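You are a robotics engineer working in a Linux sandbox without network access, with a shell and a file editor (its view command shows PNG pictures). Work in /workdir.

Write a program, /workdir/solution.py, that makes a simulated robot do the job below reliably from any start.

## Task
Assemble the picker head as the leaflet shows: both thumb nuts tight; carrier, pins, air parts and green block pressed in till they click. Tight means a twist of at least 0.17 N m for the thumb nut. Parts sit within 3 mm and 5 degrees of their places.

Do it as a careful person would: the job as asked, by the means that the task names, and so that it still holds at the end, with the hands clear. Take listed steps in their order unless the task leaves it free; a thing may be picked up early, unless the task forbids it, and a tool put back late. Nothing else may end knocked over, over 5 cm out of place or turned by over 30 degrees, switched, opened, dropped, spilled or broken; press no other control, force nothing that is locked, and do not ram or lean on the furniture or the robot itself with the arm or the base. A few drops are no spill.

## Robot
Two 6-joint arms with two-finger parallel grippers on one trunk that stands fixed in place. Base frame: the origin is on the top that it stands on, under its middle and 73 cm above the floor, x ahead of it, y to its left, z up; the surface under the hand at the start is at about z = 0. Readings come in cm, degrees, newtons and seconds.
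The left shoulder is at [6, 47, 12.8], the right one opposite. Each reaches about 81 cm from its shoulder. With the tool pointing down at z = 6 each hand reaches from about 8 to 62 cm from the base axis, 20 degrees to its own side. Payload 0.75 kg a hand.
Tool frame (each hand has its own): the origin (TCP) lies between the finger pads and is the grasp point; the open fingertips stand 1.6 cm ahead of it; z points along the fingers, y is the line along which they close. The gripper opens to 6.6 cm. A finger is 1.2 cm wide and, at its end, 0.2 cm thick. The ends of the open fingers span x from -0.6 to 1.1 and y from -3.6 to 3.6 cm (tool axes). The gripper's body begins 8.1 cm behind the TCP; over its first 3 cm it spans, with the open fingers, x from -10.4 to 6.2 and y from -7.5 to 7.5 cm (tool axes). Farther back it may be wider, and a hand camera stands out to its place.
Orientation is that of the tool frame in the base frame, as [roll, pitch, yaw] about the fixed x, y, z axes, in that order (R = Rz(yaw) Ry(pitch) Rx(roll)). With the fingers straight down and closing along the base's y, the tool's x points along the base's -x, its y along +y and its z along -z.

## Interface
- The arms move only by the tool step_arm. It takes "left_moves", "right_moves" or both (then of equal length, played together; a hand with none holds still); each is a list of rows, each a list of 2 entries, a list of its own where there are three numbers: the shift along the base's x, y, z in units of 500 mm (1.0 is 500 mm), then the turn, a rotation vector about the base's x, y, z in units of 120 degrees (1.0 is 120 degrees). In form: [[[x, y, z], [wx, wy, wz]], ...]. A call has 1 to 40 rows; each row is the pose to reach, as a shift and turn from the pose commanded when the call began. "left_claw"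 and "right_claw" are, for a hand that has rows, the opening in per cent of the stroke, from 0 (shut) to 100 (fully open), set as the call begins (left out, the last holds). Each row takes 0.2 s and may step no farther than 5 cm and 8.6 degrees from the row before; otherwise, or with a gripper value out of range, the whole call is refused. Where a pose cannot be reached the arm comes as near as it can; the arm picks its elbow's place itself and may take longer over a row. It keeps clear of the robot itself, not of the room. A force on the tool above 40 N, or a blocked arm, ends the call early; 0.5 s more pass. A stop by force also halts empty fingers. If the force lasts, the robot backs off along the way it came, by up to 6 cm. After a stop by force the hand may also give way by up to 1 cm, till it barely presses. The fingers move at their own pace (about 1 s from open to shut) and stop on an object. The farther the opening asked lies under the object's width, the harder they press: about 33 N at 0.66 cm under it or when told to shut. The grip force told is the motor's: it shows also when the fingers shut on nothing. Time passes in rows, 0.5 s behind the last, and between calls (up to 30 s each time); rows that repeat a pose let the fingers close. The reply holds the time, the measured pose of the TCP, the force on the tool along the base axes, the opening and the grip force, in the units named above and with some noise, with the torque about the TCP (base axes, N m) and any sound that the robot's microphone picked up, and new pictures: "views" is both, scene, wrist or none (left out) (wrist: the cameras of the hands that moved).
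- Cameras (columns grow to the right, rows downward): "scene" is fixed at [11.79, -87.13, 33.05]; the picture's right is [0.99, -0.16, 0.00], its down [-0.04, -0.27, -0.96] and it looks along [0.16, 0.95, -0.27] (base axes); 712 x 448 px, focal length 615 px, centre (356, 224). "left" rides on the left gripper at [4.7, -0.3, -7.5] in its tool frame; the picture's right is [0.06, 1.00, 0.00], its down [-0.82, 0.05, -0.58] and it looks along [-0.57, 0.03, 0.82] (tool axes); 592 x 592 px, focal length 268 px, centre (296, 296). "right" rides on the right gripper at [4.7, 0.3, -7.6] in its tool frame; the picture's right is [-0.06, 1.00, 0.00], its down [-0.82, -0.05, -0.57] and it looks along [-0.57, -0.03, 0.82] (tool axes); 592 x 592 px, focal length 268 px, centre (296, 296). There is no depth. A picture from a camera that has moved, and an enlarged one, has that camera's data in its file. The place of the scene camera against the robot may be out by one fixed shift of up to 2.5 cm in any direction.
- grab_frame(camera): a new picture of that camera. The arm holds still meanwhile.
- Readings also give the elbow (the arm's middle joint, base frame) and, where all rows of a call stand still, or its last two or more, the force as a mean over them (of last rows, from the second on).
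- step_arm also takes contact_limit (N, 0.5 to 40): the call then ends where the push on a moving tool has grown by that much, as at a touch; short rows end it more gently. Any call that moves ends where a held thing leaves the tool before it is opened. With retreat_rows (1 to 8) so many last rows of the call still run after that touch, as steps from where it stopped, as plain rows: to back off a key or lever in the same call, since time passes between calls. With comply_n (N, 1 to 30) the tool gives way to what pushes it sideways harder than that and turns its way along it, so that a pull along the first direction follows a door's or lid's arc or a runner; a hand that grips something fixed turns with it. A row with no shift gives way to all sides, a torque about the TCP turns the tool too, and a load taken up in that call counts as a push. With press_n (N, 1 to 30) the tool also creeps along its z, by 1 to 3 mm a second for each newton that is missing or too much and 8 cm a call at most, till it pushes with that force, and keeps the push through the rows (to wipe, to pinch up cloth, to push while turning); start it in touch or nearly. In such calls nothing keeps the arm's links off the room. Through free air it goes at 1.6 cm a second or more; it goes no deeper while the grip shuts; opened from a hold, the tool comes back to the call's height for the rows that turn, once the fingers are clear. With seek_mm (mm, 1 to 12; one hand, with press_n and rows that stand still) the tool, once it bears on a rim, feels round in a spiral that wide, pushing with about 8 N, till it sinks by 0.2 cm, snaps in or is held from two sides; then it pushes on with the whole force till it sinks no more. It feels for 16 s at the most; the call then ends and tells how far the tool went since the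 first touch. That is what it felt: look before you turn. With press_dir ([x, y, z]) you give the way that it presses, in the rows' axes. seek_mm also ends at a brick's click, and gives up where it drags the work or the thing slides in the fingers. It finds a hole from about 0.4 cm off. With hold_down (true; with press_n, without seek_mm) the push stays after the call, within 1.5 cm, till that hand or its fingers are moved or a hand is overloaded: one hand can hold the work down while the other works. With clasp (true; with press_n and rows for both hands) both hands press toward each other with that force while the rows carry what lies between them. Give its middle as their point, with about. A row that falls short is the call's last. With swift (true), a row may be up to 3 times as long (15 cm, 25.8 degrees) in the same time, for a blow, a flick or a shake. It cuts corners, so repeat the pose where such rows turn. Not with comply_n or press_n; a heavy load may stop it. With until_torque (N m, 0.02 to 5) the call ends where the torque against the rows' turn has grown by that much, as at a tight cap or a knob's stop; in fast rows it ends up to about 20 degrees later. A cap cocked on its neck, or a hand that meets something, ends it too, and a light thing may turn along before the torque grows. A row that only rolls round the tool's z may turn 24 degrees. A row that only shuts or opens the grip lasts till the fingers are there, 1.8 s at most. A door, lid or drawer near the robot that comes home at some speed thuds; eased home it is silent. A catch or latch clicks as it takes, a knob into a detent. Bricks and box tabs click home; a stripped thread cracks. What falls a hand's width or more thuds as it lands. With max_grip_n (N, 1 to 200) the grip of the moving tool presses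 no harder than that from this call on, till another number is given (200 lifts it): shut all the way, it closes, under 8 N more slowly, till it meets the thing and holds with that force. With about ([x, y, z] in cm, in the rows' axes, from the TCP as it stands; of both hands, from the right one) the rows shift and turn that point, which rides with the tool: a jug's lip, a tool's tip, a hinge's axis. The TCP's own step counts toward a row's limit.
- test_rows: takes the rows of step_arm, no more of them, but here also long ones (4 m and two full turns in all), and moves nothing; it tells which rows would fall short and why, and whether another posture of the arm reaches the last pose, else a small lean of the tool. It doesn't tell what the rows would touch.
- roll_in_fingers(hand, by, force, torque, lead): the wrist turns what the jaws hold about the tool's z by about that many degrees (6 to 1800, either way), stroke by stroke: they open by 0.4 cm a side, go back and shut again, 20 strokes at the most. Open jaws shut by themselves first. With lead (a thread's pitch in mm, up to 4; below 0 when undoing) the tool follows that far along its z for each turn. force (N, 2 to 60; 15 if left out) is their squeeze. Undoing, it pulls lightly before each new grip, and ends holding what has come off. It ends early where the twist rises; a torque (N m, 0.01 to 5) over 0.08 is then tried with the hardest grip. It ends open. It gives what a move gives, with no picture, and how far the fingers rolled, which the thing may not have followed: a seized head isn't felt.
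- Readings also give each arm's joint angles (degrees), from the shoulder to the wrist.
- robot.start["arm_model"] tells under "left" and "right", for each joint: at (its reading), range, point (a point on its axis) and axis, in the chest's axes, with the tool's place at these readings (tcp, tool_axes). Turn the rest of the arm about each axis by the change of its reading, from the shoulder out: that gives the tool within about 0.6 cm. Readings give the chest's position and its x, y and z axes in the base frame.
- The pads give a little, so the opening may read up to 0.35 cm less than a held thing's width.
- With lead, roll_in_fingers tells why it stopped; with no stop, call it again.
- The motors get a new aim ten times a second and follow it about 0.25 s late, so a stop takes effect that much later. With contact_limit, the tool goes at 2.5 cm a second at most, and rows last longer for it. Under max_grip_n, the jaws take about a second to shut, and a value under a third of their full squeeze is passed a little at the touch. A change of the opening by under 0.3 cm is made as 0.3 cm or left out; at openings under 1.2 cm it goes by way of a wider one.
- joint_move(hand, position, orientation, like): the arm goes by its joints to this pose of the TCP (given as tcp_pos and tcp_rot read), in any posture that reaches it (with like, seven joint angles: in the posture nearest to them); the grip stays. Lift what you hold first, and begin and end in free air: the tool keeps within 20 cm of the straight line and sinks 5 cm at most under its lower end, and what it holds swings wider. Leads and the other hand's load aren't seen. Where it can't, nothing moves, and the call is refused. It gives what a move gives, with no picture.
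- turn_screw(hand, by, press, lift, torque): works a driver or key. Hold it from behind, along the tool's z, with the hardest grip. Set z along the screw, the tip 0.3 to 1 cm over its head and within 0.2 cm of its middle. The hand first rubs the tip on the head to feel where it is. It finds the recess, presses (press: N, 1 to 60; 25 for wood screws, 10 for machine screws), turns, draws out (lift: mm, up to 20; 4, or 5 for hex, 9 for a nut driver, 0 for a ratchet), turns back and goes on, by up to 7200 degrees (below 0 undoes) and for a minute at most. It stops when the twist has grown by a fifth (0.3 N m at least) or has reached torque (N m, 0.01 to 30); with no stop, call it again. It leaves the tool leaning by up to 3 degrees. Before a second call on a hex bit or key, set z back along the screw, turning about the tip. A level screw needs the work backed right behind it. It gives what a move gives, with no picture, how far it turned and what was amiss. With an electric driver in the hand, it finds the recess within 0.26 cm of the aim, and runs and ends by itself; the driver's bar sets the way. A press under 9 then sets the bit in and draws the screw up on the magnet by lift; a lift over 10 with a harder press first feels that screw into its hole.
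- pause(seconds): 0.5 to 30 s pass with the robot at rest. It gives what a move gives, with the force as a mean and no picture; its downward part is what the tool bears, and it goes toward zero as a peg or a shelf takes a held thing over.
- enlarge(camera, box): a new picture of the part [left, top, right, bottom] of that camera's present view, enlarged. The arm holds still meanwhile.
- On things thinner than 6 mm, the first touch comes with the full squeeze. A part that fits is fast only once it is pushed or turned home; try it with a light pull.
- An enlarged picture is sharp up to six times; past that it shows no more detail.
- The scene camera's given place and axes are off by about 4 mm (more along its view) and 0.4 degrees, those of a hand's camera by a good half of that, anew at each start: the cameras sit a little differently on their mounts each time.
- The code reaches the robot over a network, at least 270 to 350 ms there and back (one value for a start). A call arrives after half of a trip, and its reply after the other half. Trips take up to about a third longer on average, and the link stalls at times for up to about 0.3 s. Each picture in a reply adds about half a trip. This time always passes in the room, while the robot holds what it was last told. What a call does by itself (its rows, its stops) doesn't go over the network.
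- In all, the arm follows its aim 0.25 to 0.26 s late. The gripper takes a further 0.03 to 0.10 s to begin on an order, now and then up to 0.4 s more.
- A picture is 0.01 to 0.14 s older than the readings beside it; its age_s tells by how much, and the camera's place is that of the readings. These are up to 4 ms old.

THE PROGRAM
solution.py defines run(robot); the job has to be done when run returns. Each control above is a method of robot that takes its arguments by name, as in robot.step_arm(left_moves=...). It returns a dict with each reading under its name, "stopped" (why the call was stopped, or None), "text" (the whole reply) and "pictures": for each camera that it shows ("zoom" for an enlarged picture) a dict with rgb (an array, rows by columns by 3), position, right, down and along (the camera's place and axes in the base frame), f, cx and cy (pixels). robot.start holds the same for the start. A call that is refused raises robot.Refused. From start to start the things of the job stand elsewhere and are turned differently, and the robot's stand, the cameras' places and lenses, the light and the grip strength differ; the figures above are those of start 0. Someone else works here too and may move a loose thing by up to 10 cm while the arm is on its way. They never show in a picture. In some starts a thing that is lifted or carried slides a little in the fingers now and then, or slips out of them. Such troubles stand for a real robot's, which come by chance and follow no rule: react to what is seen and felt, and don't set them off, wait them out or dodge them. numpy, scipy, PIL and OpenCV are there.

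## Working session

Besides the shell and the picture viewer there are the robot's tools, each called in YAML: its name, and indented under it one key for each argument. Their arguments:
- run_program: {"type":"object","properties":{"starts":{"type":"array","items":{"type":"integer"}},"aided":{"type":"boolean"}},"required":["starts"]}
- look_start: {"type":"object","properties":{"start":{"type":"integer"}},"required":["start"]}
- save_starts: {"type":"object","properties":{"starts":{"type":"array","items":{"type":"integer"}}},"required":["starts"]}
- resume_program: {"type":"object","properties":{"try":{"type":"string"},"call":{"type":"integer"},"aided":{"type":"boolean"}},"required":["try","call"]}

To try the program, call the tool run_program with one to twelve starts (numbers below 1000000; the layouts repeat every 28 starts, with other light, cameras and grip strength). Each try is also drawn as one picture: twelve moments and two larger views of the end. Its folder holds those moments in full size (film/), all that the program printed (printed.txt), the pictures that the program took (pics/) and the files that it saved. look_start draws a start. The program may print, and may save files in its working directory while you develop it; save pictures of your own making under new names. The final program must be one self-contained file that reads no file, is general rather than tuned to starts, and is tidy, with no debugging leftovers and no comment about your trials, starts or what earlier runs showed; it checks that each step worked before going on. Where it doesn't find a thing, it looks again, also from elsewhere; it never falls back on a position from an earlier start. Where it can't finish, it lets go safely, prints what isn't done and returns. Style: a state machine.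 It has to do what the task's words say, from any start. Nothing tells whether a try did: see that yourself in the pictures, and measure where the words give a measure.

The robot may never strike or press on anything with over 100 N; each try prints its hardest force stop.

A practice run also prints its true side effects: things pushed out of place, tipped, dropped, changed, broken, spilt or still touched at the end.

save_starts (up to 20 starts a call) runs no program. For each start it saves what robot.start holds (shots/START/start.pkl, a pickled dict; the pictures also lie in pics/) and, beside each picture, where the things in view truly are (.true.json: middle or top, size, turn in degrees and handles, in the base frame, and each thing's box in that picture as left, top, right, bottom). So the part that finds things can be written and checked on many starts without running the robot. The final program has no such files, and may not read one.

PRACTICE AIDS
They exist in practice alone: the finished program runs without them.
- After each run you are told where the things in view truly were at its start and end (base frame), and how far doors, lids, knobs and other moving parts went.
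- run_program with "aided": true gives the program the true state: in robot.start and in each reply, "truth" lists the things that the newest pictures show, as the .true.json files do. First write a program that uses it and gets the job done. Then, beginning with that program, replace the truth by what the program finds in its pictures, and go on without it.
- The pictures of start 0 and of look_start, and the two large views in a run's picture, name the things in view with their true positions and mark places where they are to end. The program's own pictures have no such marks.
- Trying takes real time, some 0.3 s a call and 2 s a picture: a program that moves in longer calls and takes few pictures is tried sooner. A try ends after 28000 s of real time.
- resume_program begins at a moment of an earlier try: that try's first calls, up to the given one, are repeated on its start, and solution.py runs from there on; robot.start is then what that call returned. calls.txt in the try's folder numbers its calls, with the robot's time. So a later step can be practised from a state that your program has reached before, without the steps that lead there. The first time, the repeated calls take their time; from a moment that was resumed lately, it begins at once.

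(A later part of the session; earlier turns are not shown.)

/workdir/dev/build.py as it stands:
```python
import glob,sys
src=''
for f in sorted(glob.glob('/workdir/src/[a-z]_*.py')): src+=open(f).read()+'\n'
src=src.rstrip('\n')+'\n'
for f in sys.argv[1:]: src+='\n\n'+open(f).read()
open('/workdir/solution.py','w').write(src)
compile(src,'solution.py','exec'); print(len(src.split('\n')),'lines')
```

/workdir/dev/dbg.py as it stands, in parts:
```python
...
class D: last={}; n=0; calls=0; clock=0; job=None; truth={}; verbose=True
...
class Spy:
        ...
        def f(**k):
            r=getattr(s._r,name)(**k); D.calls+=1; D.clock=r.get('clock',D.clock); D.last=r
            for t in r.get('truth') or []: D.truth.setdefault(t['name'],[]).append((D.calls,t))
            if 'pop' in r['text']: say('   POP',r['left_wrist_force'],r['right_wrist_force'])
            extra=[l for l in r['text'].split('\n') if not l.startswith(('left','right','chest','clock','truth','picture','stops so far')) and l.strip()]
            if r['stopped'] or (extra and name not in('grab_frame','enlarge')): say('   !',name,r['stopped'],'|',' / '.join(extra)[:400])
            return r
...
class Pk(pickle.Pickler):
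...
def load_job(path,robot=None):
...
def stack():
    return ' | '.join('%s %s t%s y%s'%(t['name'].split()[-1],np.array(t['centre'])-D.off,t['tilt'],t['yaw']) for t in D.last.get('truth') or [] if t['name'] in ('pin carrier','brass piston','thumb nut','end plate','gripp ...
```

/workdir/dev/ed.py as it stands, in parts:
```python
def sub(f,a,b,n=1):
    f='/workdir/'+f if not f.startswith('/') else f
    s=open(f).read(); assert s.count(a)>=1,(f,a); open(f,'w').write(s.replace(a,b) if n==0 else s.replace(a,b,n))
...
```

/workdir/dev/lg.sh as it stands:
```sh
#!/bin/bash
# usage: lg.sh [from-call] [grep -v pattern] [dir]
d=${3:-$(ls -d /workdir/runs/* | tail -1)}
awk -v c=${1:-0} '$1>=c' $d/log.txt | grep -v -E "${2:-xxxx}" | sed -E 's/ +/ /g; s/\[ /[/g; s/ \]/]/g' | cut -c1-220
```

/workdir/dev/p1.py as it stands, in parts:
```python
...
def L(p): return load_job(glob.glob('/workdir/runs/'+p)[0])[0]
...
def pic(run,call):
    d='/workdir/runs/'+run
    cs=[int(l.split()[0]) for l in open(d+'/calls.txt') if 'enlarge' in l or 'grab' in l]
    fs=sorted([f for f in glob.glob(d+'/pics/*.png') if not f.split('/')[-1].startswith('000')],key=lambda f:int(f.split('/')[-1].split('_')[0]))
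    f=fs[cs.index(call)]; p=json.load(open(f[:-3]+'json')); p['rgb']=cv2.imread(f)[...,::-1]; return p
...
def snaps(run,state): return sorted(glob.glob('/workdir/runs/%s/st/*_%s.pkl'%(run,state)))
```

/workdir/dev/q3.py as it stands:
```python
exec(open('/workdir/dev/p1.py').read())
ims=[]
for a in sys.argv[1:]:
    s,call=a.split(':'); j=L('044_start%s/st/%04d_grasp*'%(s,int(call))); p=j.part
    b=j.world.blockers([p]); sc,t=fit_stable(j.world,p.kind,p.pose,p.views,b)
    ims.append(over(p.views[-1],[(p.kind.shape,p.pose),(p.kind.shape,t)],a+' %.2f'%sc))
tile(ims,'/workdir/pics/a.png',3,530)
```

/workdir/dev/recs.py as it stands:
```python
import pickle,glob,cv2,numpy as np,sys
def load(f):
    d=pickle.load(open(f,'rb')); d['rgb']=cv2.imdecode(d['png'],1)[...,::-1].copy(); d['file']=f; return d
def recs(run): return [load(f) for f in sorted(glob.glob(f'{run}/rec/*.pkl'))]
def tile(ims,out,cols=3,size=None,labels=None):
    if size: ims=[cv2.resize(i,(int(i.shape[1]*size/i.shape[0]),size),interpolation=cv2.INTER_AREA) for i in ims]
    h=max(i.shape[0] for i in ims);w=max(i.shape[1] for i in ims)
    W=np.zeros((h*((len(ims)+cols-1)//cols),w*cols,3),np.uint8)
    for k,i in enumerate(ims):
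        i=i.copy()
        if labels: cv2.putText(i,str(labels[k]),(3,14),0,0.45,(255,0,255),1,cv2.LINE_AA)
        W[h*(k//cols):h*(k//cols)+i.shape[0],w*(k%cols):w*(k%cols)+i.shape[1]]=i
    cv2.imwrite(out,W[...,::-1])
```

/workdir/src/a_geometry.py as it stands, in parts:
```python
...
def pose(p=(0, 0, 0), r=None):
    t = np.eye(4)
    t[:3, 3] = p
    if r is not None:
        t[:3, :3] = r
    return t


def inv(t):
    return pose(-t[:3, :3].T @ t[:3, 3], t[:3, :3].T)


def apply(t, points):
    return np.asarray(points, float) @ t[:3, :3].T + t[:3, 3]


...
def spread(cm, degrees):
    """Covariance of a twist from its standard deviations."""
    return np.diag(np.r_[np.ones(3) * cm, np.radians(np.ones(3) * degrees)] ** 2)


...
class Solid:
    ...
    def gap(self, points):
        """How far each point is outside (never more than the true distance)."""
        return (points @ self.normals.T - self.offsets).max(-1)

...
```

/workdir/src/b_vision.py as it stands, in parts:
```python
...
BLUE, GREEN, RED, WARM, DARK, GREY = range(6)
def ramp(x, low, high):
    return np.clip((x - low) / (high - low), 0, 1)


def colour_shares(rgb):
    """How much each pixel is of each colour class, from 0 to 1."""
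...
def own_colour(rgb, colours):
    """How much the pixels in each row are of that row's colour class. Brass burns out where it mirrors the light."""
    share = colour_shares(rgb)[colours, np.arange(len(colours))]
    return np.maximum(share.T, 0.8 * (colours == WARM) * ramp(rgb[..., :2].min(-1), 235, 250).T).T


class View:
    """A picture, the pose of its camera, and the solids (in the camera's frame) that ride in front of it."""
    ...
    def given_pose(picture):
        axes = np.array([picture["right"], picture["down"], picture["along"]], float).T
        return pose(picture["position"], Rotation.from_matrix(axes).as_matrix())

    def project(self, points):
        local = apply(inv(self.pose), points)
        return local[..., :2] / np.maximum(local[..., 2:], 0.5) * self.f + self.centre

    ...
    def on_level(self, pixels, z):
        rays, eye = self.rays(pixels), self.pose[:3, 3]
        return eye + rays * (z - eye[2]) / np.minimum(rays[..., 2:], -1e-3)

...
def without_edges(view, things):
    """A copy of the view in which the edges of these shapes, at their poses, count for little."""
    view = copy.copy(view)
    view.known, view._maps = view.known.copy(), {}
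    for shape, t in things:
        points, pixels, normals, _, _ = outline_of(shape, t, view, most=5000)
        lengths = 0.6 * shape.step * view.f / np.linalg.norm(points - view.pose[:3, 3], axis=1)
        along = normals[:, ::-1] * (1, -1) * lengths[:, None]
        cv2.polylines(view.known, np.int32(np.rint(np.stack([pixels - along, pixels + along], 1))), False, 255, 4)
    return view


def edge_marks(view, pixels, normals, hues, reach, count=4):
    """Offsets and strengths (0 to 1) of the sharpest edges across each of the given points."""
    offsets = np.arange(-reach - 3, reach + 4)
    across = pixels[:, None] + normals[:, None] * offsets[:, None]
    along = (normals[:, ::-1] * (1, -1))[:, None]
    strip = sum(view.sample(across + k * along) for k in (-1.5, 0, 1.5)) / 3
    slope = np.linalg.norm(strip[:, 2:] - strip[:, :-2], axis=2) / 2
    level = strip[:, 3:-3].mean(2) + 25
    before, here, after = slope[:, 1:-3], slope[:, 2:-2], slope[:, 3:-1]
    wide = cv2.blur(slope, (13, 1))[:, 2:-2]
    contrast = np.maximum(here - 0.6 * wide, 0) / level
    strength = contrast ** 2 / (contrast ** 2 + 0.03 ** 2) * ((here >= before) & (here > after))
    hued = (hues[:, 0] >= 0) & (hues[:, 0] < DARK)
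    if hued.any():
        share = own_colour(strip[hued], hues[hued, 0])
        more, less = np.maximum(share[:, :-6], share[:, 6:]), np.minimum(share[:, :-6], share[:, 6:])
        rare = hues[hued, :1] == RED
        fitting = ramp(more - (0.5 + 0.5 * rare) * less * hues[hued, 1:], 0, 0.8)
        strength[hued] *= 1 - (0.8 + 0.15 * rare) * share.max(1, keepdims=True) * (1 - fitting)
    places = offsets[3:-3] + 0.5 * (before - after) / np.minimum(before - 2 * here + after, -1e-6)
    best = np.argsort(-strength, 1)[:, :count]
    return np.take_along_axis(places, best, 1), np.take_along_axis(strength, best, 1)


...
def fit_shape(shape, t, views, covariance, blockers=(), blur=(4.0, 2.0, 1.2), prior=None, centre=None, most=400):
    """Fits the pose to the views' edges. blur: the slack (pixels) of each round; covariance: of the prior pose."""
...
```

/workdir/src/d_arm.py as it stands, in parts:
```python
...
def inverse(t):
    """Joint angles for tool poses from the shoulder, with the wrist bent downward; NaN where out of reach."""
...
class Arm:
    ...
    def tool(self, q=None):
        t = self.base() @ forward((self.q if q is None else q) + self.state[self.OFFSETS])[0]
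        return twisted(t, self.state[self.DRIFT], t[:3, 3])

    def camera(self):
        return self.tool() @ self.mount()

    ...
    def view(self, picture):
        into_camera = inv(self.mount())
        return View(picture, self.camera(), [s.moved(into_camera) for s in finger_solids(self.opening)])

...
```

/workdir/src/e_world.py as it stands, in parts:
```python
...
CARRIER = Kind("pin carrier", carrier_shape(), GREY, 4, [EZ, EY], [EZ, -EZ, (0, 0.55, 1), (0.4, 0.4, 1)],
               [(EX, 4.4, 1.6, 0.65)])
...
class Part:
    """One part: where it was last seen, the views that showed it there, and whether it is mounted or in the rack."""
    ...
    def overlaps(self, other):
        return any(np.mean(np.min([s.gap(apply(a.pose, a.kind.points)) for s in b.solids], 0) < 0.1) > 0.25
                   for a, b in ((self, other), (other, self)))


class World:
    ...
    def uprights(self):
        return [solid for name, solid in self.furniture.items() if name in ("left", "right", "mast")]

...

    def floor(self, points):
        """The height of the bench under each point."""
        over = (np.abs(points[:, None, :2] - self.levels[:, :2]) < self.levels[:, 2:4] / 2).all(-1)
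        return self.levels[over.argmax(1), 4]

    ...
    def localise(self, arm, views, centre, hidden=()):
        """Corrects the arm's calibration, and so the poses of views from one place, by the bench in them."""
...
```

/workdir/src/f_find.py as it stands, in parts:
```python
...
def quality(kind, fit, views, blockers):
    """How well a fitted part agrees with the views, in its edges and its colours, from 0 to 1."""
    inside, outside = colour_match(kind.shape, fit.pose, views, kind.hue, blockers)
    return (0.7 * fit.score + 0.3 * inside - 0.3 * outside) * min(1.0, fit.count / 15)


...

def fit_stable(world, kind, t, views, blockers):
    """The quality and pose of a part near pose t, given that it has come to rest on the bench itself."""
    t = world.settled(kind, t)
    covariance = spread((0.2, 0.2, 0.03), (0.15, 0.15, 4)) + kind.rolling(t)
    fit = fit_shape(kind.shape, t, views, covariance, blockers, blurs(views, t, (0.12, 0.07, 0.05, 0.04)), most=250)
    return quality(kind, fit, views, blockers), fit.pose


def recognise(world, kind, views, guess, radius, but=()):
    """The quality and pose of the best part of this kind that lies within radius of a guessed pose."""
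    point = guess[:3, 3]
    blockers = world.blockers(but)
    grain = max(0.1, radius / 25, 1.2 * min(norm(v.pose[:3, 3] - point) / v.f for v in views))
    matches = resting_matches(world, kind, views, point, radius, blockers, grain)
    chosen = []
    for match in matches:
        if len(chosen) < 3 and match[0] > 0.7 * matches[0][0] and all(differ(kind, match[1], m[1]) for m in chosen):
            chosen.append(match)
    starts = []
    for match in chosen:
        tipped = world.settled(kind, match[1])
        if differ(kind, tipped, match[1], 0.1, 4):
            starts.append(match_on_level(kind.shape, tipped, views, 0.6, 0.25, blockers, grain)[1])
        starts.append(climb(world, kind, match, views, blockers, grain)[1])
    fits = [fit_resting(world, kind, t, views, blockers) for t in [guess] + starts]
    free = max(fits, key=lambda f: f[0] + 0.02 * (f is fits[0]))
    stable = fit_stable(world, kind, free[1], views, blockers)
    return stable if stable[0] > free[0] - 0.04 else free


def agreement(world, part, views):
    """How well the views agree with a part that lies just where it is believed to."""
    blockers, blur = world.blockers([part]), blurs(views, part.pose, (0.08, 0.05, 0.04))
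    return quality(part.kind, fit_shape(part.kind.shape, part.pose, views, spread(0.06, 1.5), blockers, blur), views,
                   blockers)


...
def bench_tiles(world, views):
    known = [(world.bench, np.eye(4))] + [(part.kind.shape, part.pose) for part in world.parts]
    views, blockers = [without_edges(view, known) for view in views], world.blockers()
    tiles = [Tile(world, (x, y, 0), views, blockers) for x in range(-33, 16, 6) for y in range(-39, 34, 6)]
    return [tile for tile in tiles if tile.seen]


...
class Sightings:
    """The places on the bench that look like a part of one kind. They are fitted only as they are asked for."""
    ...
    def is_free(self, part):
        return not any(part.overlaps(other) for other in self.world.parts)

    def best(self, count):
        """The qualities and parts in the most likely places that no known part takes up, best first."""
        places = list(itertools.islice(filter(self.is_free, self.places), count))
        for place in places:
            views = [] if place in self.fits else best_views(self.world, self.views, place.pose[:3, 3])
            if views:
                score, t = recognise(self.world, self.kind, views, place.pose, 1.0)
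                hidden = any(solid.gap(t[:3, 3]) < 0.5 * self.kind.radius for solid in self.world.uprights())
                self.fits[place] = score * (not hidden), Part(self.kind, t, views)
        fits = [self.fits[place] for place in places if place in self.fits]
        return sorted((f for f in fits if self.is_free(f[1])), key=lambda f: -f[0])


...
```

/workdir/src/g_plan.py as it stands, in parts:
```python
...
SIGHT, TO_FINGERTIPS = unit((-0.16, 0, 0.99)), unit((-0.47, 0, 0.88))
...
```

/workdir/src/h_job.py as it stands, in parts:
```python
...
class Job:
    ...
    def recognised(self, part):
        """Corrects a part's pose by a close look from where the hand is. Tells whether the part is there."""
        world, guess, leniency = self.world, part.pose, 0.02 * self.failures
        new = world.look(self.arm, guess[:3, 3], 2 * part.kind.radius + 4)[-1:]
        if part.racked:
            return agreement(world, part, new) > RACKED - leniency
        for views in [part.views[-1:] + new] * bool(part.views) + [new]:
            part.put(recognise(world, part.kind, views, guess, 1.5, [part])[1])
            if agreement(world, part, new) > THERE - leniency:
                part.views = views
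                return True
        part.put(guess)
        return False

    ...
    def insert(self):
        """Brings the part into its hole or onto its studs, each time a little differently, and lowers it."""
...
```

```bash
cd /workdir; cat dev/s1.py; ls dev dev/* | head -90 | tr '\n' ' '
```

```text
exec(open('/workdir/solution.py').read())
import sys,glob; sys.path.insert(0,'dev')
from recs import tile
def load(k):
    job,(views,t0,tr)=load_job(glob.glob(f'/workdir/runs/04[01]_start{k}/survey.pkl')[0])
    allt={}
    pin=[t for t in t0 if 'gripper pin' in t['name']][0]; off=np.array(pin['centre'])*(1,1,0)-(6,-17,0)
    return job,[v for p,h,v in views],[(NAMES[t['name']],np.array(t['centre'])-off,t['tilt']) for t in t0 if t['name'] in NAMES]
dev/_cfg.py dev/ba.py dev/base0.py dev/benchP.pkl dev/benchP2.pkl dev/benchP3.pkl dev/build.py dev/dbg.py dev/ed.py dev/fing.py dev/fr1.py dev/fr2.py dev/fr3.py dev/fr4.py dev/fr5.py dev/fr6.py dev/fr7.py dev/geo1.py dev/geo2.py dev/geo3.py dev/geo4.py dev/go.sh dev/h1.py dev/h2.py dev/h3.py dev/kin.pkl dev/kin1.py dev/kin2.py dev/kin3.py dev/leaf.py dev/leaf2.py dev/leaf3.py dev/lg.sh dev/lock0 dev/lock1 dev/mon.sh dev/mont.py dev/p1.py dev/parts0.py dev/parts1.py dev/partviews.pkl dev/plot.py dev/q1.py dev/q2.py dev/q3.py dev/q4.py dev/recs.py dev/rect.py dev/s1.py dev/s2.py dev/s3.py dev/s4.py dev/s5.py dev/s6.py dev/s7.py dev/s8.py dev/sheet.py dev/sum.sh dev/tools.py dev/v011.pkl dev/x1.py dev/x2.py dev/x3.py dev/x4.py dev/x5.py dev/x6.py dev/x7.py dev/x8.py  dev: _cfg.py ba.py base0.py benchP.pkl benchP2.pkl benchP3.pkl build.py dbg.py ed.py fing.py fr1.py fr2.py fr3.py fr4.py fr5.py fr6.py fr7.py geo1.py geo2.py geo3.py 
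```

```bash
cd /workdir; cat >> dev/p1.py <<'E'
def pic_calls(run):
    d='/workdir/runs/'+run
    cs=[(int(l.split()[0]),'enlarge' in l) for l in open(d+'/calls.txt') if 'enlarge' in l or 'grab' in l]
    fs=sorted([f for f in glob.glob(d+'/pics/*.png') if not f.split('/')[-1].startswith('000')],key=lambda f:int(f.split('/')[-1].split('_')[0]))
    return [(c,f.split('_')[-1][:-4]) for (c,z),f in zip(cs,fs)]
def whole_view(job,run,call):
    hand=dict(pic_calls(run))[call]; arm=job.world.arms[hand=='right']; p=pic(run,call)
    arm.reading=View.given_pose(p)@inv(arm.given_mount); arm.q=inverse(inv(arm.shoulder)@arm.reading); arm.opening=6.6
    arm.state[arm.DRIFT]=0; arm.covariance[arm.DRIFT]=0; arm.covariance[:,arm.DRIFT]=0; arm.covariance[arm.DRIFT,arm.DRIFT]=spread(.07,.2)
    v=arm.view(p); c=v.on_level(v.project(arm.camera()[:3,3]+arm.tool()[:3,:3]@SIGHT),1.0)
    job.world.localise(arm,[v],c); return v
def survey_of(run):
    cache='/workdir/dev/cache/%s.pkl'%run
    if os.path.exists(cache): return load_job_any(cache)
    job=load_job(snaps(run,'choose')[0])[0]; last=int([l for l in open('/workdir/runs/%s/log.txt'%run) if 'leaflet' in l][0].split()[0])
    first=int([l for l in open('/workdir/runs/%s/log.txt'%run) if 'SURVEY' in l][0].split()[0])
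    job.world.parts=[]
    views=[whole_view(job,run,c) for c,h in pic_calls(run) if first<c<=last and h!='zoom']
    os.makedirs('/workdir/dev/cache',exist_ok=True); D.job=job
    Pk(open(cache,'wb'),4).dump((job,views,0)); return load_job_any(cache)
def load_job_any(p): return load_job(p+'')
E
sed -i "s/        if int(path.split('runs\/')\[1\]\[:3\])<31.*$//" dev/dbg.py; python dev/build.py dev/dbg.py
head -c 1500 runs/044_start7/printed.txt; ls runs/044_start7
cat > dev/q5.py <<'E'
exec(open('/workdir/dev/p1.py').read())
for s in sys.argv[1:]:
    job,views=survey_of('044_start%s'%s); w=job.world
    real=L('044_start%s/st/*_choose.pkl'%s) if 0 else load_job(snaps('044_start%s'%s,'choose')[0])[0]
    w.parts=[p for p in real.world.parts if p.kind is not CARRIER]
    S=Sightings(w,CARRIER,views,bench_tiles(w,views))
    print(s,len(views),[p.pose[:3,3].round(1).tolist() for p in S.places[:10]])
    print('   ',' '.join('%.2f%s'%(q,p.pose[:3,3].round(1)) for q,p in S.best(8)))
E
python dev/q5.py 4 7
```

```text
2707 lines
air silencer: it is not where it was
green block: no grip takes it to its seat
green block: the fingers missed it
green block: no grip takes it to its seat
green block: it does not click
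green block: no clear path
green block: no clear path
green block: no clear path
green block: no clear path
spring: it sits badly
spring: no grip takes it to its seat
pin carrier: no grip takes it to its seat
pin carrier: no grip takes it to its seat
pin carrier: no grip takes it to its seat
pin carrier: the fingers missed it
pin carrier: it is not where it was
pin carrier: it is not where it was
pin carrier: the fingers missed it
pin carrier: no grip takes it to its seat
pin carrier: the fingers missed it
The picker head is assembled.
calls.txt
dbg
film
film.png
log.txt
pics
printed.txt
solution.py
st
4 16 [[-18.0, -23.2, 1.2], [15.6, 22.8, 1.5], [15.0, -15.2, 1.5], [15.0, 13.2, 1.6], [-35.7, 0.0, 1.6], [14.4, 3.1, 1.5], [-27.0, -41.8, 1.5], [14.1, -0.6, 1.5], [-18.0, -27.3, 1.6], [-3.3, -0.0, 3.8]]
    0.73[16.6 22.   1.6] 0.68[15.8 -0.4  1.4] 0.65[-18. -23.   2.] 0.64[16.4  3.1  1.2] 0.62[ 15.2 -13.7   1.1] 0.62[15.5 12.9  2.3] 0.00[-35.7  -0.4   2.1] 0.00[-28.8 -42.8   1.5]
7 16 [[-18.0, -11.0, 1.2], [15.7, 19.3, 1.6], [14.6, -13.2, 1.6], [-20.8, 35.6, 1.5], [-28.4, -6.8, 1.6], [-8.3, -36.3, 1.2], [-22.2, -40.6, 1.6], [0.6, 6.0, 4.1], [14.7, -9.2, 1.5], [12.0, -13.8, 1.5]]
    0.78[ 17.3 -14.2   1.7] 0.76[17.8 20.6  1.4] 0.72[-18.3 -11.    1.1] 0.54[ -8.6 -36.6   1.2] 0.49[2.1 6.8 3.7] 0.00[-21.2  36.5   1.5] 0.00[-29.3  -5.4   1.4] 0.00[-22.  -41.5   1.9]
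```

```bash
cd /workdir; python - <<'E'
import sys; sys.path.insert(0,'/workdir/dev')
from ed import *
f='/workdir/src/b_vision.py'
sub(f,'''    """How much the pixels in each row are of that row's colour class. Brass burns out where it mirrors the light."""
    share = colour_shares(rgb)[colours, np.arange(len(colours))]
    return np.maximum(share.T, 0.8 * (colours == WARM) * ramp(rgb[..., :2].min(-1), 235, 250).T).T
''','''    """How much the pixels in each row are of that row's colour class. Brass mirrors the light and the black hand."""
    share = colour_shares(rgb)[colours, np.arange(len(colours))]
    mirrored = 0.8 * ramp(rgb[..., :2].min(-1), 235, 250) + 0.6 * ramp(rgb.max(-1), 25, 12) * (rgb[..., 1] > rgb[..., 2])
    return np.maximum(share.T, (colours == WARM) * mirrored.T).T
''')
sub(f,'''        along = normals[:, ::-1] * (1, -1) * lengths[:, None]
        cv2.polylines(view.known, np.int32(np.rint(np.stack([pixels - along, pixels + along], 1))), False, 255, 4)
''','''        along = normals[:, ::-1] * (1, -1) * lengths[:, None]
        cv2.polylines(view.known, np.int32(np.rint(np.stack([pixels - along, pixels + along], 1))), False, 255,
                      int(max(view.f / 110, 4)))
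''')
sub(f,'''    hued = (hues[:, 0] >= 0)''','''    strength *= 1 - 0.7 * cv2.remap(view.known, np.float32(across[:, 3:-3]), None, cv2.INTER_NEAREST) / 255
    hued = (hues[:, 0] >= 0)''')
f='/workdir/src/f_find.py'
sub(f,'''    """How well the views agree with a part that lies just where it is believed to."""
''','''    """How well the views agree with a part that lies just where it is believed to, by edges of its own."""
    views = world.unexplained(views, [part])
''')
sub(f,'''    return quality(part.kind, fit_shape(part.kind.shape, part.pose, views, spread(0.06, 1.5), blockers, blur), views,
                   blockers)
''','''    fit = fit_shape(part.kind.shape, part.pose, views, spread(0.06, 1.5), blockers, blur)
    return quality(part.kind, fit, views, blockers) * world.admits(part)
''')
sub(f,'''    known = [(world.bench, np.eye(4))] + [(part.kind.shape, part.pose) for part in world.parts]
    views, blockers = [without_edges(view, known) for view in views], world.blockers()
''','''    views, blockers = world.unexplained(views), world.blockers()
''')
sub(f,'''                score, t = recognise(self.world, self.kind, views, place.pose, 1.0)
                hidden = any(solid.gap(t[:3, 3]) < 0.5 * self.kind.radius for solid in self.world.uprights())
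                self.fits[place] = score * (not hidden), Part(self.kind, t, views)
''','''                part = Part(self.kind, recognise(self.world, self.kind, views, place.pose, 1.0)[1], views)
                self.fits[place] = agreement(self.world, part, views), part
''')
sub(f,'''        return not any(part.overlaps(other) for other in self.world.parts)
''','''        return self.world.admits(part) and not any(part.overlaps(other) for other in self.world.parts)
''')
sub(f,'''    stable = fit_stable(world, kind, free[1], views, blockers)
    return stable if stable[0] > free[0] - 0.04 else free
''','''    if np.ptp(world.floor(apply(free[1], kind.points))) > 0.1:
        return free
    flat = fit_flat(world, kind, free[1], views, blockers)
    return flat if flat[0] > free[0] - 0.05 else free
''')
sub(f,'''def fit_stable(world, kind, t, views, blockers):
    """The quality and pose of a part near pose t, given that it has come to rest on the bench itself."""''','''def fit_flat(world, kind, t, views, blockers):
    """The quality and pose of a part near pose t, given that it rests on one level and leans on nothing."""''')
f='/workdir/src/e_world.py'
sub(f,'''    def floor(self''','''    def admits(self, part):
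        """Whether a part can be where it seems to be, rather than inside the robot or on the leaflet's pictures."""
        return (all(solid.gap(part.pose[:3, 3]) > 0.5 * part.kind.radius for solid in self.uprights())
                and self.furniture["leaflet"].gap(apply(part.pose, part.kind.points)).min() > -0.7)

    def unexplained(self, views, but=()):
        """Copies of the views in which the edges of the bench and of known parts count for little."""
        known = [(self.bench, np.eye(4))] + [(part.kind.shape, part.pose) for part in self.parts if part not in but]
        return [without_edges(view, known) for view in views]

    def floor(self''')
f='/workdir/src/h_job.py'
sub(f,"part.pose, 0.02 * self.failures","part.pose, 0.02 * min(self.failures, 4)")
E
python dev/build.py dev/dbg.py
cat > dev/q6.py <<'E'
exec(open('/workdir/dev/p1.py').read())
for s in map(int,sys.argv[1:]):
    run='044_start%d'%s
    log=open('/workdir/runs/%s/log.txt'%run).read().split('\n'); o=''
    for f in snaps(run,'grasp'):
        j=load_job(f)[0]; call=int(f.split('/')[-1][:4]); p=j.part
        l=[x for x in log if 'agree' in x and int(x.split()[0])<=call][-1]
        v=p.views[-1:] if not p.racked else [j.arm.view(pic(run,call))]
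        t=time.process_time(); a=agreement(j.world,p,v); t=time.process_time()-t
        old=float(l.split()[-1])
        if a<0.7 or a<old-0.06: o+=' | %d %s %.2f>%.2f'%(call,p.kind.name.split()[-1],old,a)
    print(s,o,'cpu %.2f'%t,flush=True)
E
python dev/q6.py 0 2 3 4 5 & python dev/q6.py 6 7 8 9 10; wait; python dev/q5.py 4 7
```

```text
2721 lines
6  cpu 0.02
0  cpu 0.05
7  | 191 block 0.60>0.59 | 220 block 0.61>0.57 | 270 block 0.67>0.67 | 789 carrier 0.63>0.52 | 836 carrier 0.51>0.45 | 869 carrier 0.52>0.47 cpu 0.05
2  | 141 block 0.70>0.67 | 330 piston 0.62>0.63 | 496 nut 0.64>0.70 cpu 0.05
3  | 357 spring 0.73>0.62 | 384 spring 0.66>0.59 cpu 0.06
8  | 288 spring 0.92>0.84 cpu 0.05
4  | 545 nut 0.64>0.67 cpu 0.05
9  cpu 0.05
5  | 429 nut 0.62>0.69 cpu 0.04
10  | 515 piston 0.63>0.63 cpu 0.05
4 16 [[-18.0, -23.2, 1.2], [15.6, 22.8, 1.5], [15.0, -15.2, 1.5], [15.0, 13.2, 1.6], [-35.7, 0.0, 1.6], [14.4, 3.1, 1.5], [-27.0, -41.8, 1.5], [14.1, -0.6, 1.5], [-18.0, -27.3, 1.6], [-3.3, -0.0, 3.8]]
    0.62[-27.2  33.2   1.7] 0.61[-18. -23.   2.] 0.46[-17.4 -27.5   2.7] 0.43[12.2 14.4  1.5] 0.43[11.6 -7.3  1.1] 0.41[-3.4  1.7  4.7] 0.41[2.6 7.5 4.3] 0.35[ 3.  -8.1  4.1]
7 16 [[-18.0, -11.0, 1.2], [15.7, 19.3, 1.6], [14.6, -13.2, 1.6], [-20.8, 35.6, 1.5], [-28.4, -6.8, 1.6], [-8.3, -36.3, 1.2], [-22.2, -40.6, 1.6], [0.6, 6.0, 4.1], [14.7, -9.2, 1.5], [12.0, -13.8, 1.5]]
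    0.66[-18.3 -11.    1.1] 0.55[ -8.6 -36.6   1.2] 0.49[-13.4 -36.3   1.1] 0.47[ 11.5 -13.8   2. ] 0.45[-17.6 -20.6   2.1] 0.39[2.1 6.8 3.7] 0.34[ 3.  -8.   3.9]
```

```bash
cd /workdir; sed -i 's/fit_stable/fit_flat/' dev/q3.py; python dev/q3.py 7:191 7:220 7:270 2:330 10:515 2:141;  dev/lg.sh 178 'slide|localise|APPROACH|PLAN|STEADY' runs/044_start7 | head -70 | sed -E 's/cpu.*//' | cut -c1-200
```

```text
 181 435s recognise green block 0.80 [-5.8 -16.5 1.61] z[0.22 -0.98 -0.01] x[0.98 0.22 0.02] TRUE-est [0. -0. -0.] tilt 90 yaw 99.0 
 181 435s agree green block 0.86
 181 435s FAILED 1 Trouble('no grip takes it to its seat') -> recover
 181 435s RECOVER green block 
 183 441s grip 2.78 -> 2.78 0.1
 183 441s SEARCH green block 
 185 444s sightings green block 0.74[-5.8 -16.6 1.7] 0.72[-5.9 -16.5 1.7] 0.71[-5.8 -16.5 1.9] 0.70[-5.7 -16.3 2.7] 
 188 457s recognise green block 0.63 [-5.87 -16.64 1.66] z[-0.27 0.96 -0.05] x[-0.96 -0.27 0.09] TRUE-est [0.1 0.1 -0.1] tilt 90 yaw 99.0 
 188 457s agree green block 0.57
 188 457s leg green block right cost 15.9 final 1 pick [-6.21 -15.17 2.32] z[0.11 -0.65 -0.75] x[0.26 -0.71 0.65] open 3.8 place [2.6 -8.94 4.7] z[0. 0.79 -0.62] x[0. -0.62 -0.79] 
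 191 466s recognise green block 0.57 [-5.81 -16.61 1.7] z[-0.23 0.96 -0.15] x[-0.97 -0.23 0.05] TRUE-est [0. 0.1 -0.1] tilt 90 yaw 99.0 
 191 466s agree green block 0.60
 191 466s leg green block right cost 16.9 final 1 pick [-6.11 -15.17 2.37] z[0.11 -0.61 -0.78] x[0.2 -0.76 0.62] open 3.8 place [2.6 -9.07 4.59] z[0. 0.87 -0.5] x[0. -0.5 -0.87] 
 191 466s GRASP green block 
 192 472s grip 3.80 -> 3.77 0.1
 199 486s grip 0.00 -> 0.00 24.8
 199 486s FAILED 2 Trouble('the fingers missed it') -> recover
 199 486s RECOVER green block 
 201 490s grip 0.80 -> 0.81 0.0
 202 492s SEARCH green block 
 204 495s sightings green block 0.77[-5.8 -16.4 2.5] 0.73[-5.9 -16.5 2.] 0.69[-5.8 -16.4 2.2] 
 207 510s recognise green block 0.62 [-5.91 -16.34 2.03] z[0.22 -0.86 0.46] x[0.97 0.23 -0.03] TRUE-est [0.1 -0.2 -0.4] tilt 90 yaw 99.0 
 207 510s agree green block 0.57
 207 510s leg green block right cost 10.6 final 1 pick [-5.62 -17.4 3.29] z[-0.1 0.29 -0.95] x[-0.21 0.93 0.31] open 3.8 place [2.6 -8.82 4.78] z[0. 0.71 -0.71] x[0. -0.71 -0.71] 
 210 523s recognise green block 0.78 [-5.8 -16.49 1.66] z[0.22 -0.97 -0.01] x[0.97 0.22 -0.] TRUE-est [-0. -0. -0.1] tilt 90 yaw 99.0 
 210 523s agree green block 0.88
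 210 523s FAILED 3 Trouble('no grip takes it to its seat') -> recover
 210 523s RECOVER green block 
 212 529s grip 1.61 -> 1.61 0.0
 212 529s SEARCH green block 
 214 532s sightings green block 0.71[-5.8 -16.5 1.8] 0.69[-5.6 -17.2 2.5] 0.65[-5.9 -16.6 2.4] 0.26[-3.4 -17.2 3.8] 
 217 545s recognise green block 0.69 [-5.77 -16.51 1.68] z[-0.98 -0.16 0.08] x[0.16 -0.99 -0.03] TRUE-est [-0. 0. -0.1] tilt 90 yaw 99.0 
 217 545s agree green block 0.63
 217 545s leg green block right cost 2.1 final 1 pick [-7.29 -16.78 2.35] z[0.68 0.13 -0.72] x[0.71 0.09 0.7] open 4.5 place [2.6 -8.74 4.82] z[0. 0.66 -0.75] x[0. -0.75 -0.66] 
 220 558s recognise green block 0.61 [-5.73 -16.53 1.62] z[-0.99 -0.17 0.04] x[0.17 -0.98 0.04] TRUE-est [-0.1 0. -0.] tilt 90 yaw 99.0 
 220 558s agree green block 0.61
 220 558s leg green block right cost 2.4 final 1 pick [-7.25 -16.77 2.29] z[0.68 0.09 -0.73] x[0.72 0.15 0.68] open 4.5 place [2.6 -8.82 4.78] z[0. 0.71 -0.71] x[0. -0.71 -0.71] 
 220 558s GRASP green block 
 221 562s grip 4.50 -> 4.50 0.0
 228 576s grip 0.00 -> 3.02 33.0
 229 579s CARRY green block 
 232 585s held 0.49 change [-0.18 0.02 0.25 0.05 3.86 -2.29] 
 232 585s miss [0.01 0.36 3.62 -3.72 -1.92 1.83] TRUE-est [0.09 -0.26 0.05] tilt 92 yaw -92.0
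 232 585s ALIGN green block 
 235 589s held 0.56 change [0.19 -0.05 0.12 -0.2 14.67 0.23] 
 235 589s miss [0.17 0.01 1.46 -14.62 0.53 0.06] TRUE-est [0.03 -0.21 0.31] tilt 90 yaw -94.0
 238 592s held 0.46 change [-0.31 0.01 0.02 -0.21 -12.36 0.49] 
 238 592s miss [0.07 0.16 1.98 12.43 0.11 -0.5] TRUE-est [0.03 -0.46 -0.1] tilt 89 yaw -94.0
 241 596s held 0.49 change [-0.05 -0.03 0.12 -0.04 -1.24 -1.12] 
 241 596s miss [0.04 0.13 1.54 1.13 -0.68 1.] TRUE-est [-0.04 -0.63 0.03] tilt 90 yaw -93.0
 241 596s INSERT green block 
 244 604s PRESS green block 
 245 605s push 4 miss [0.13 0.14 0.88 0.81 -0.19 -0.28] F [-0. -2. 12.] TRUE-est [-0.03 -0.64 -0.] tilt 90 yaw -95.0
 246 606s push 8 miss [0.14 0.15 0.88 0.91 -0.26 -0.25] F [0. -3. 16.] TRUE-est [-0.04 -0.65 -0.01] tilt 90 yaw -95.0
 247 608s push 12 miss [0.15 0.17 0.87 1.08 -0.46 -0.39] F [3. -0. 19.] TRUE-est [-0.05 -0.67 0.] tilt 90 yaw -94.0
 248 610s push 16 miss [0.15 0.18 0.88 1.17 -0.53 -0.37] F [2. 0. 23.] TRUE-est [-0.05 -0.68 -0.] tilt 90 yaw -94.0
 249 611s push 20 miss [0.15 0.17 0.88 1.35 -0.73 -0.4] F [2. 0. 26.] TRUE-est [-0.05 -0.67 -0.] tilt 90 yaw -94.0
 250 612s push 24 miss [0.16 0.18 0.87 1.52 -0.92 -0.44] F [2. 2. 29.] TRUE-est [-0.06 -0.68 0.] tilt 90 yaw -94.0
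 251 614s push 28 miss [0.15 0.19 0.85 1.51 -1.3 -0.1] F [4. 4. 33.] TRUE-est [-0.05 -0.69 0.02] tilt 90 yaw -94.0
 254 616s held 0.52 change [0.21 -0.01 -0.13 -0.8 10.83 1.24] 
 254 616s miss [0.12 -0.02 0.74 -9.26 0.49 -0.12] TRUE-est [-0.02 -0.48 0.14] tilt 90 yaw -94.0
 254 616s FAILED 4 Trouble('it does not click') -> recover
 254 616s RECOVER green block 
 258 621s held 0.50 change [-0.18 -0.02 0.14 -0.46 -5.1 -0.92] 
 258 621s miss [0.18 0.19 2.3 -4.16 -0.32 0.69] TRUE-est [-0.08 -0.59 0.17] tilt 90 yaw -94.0
 258 621s leg green block right cost 5.7 final 0 pick [2.65 -9.47 6.97] z[0.03 0.78 -0.63] x[-0.03 -0.62 -0.78] open 6.6 place [-14.28 -12.38 3.14] z[0.55 0.13 -0.82] x[0.82 0.1 0.57] 
 258 621s CARRY green block 
 259 630s SET_DOWN green block 
 261 630s held 0.46 change [0.16 -0.01 -0.05 0.26 1.49 0.98] 
 261 630s miss [-15.38 -3.69 1.52 74.86 -63.1 -62.54] TRUE-est [-0.22 -0.11 0.46] tilt 94 yaw -28.0
```

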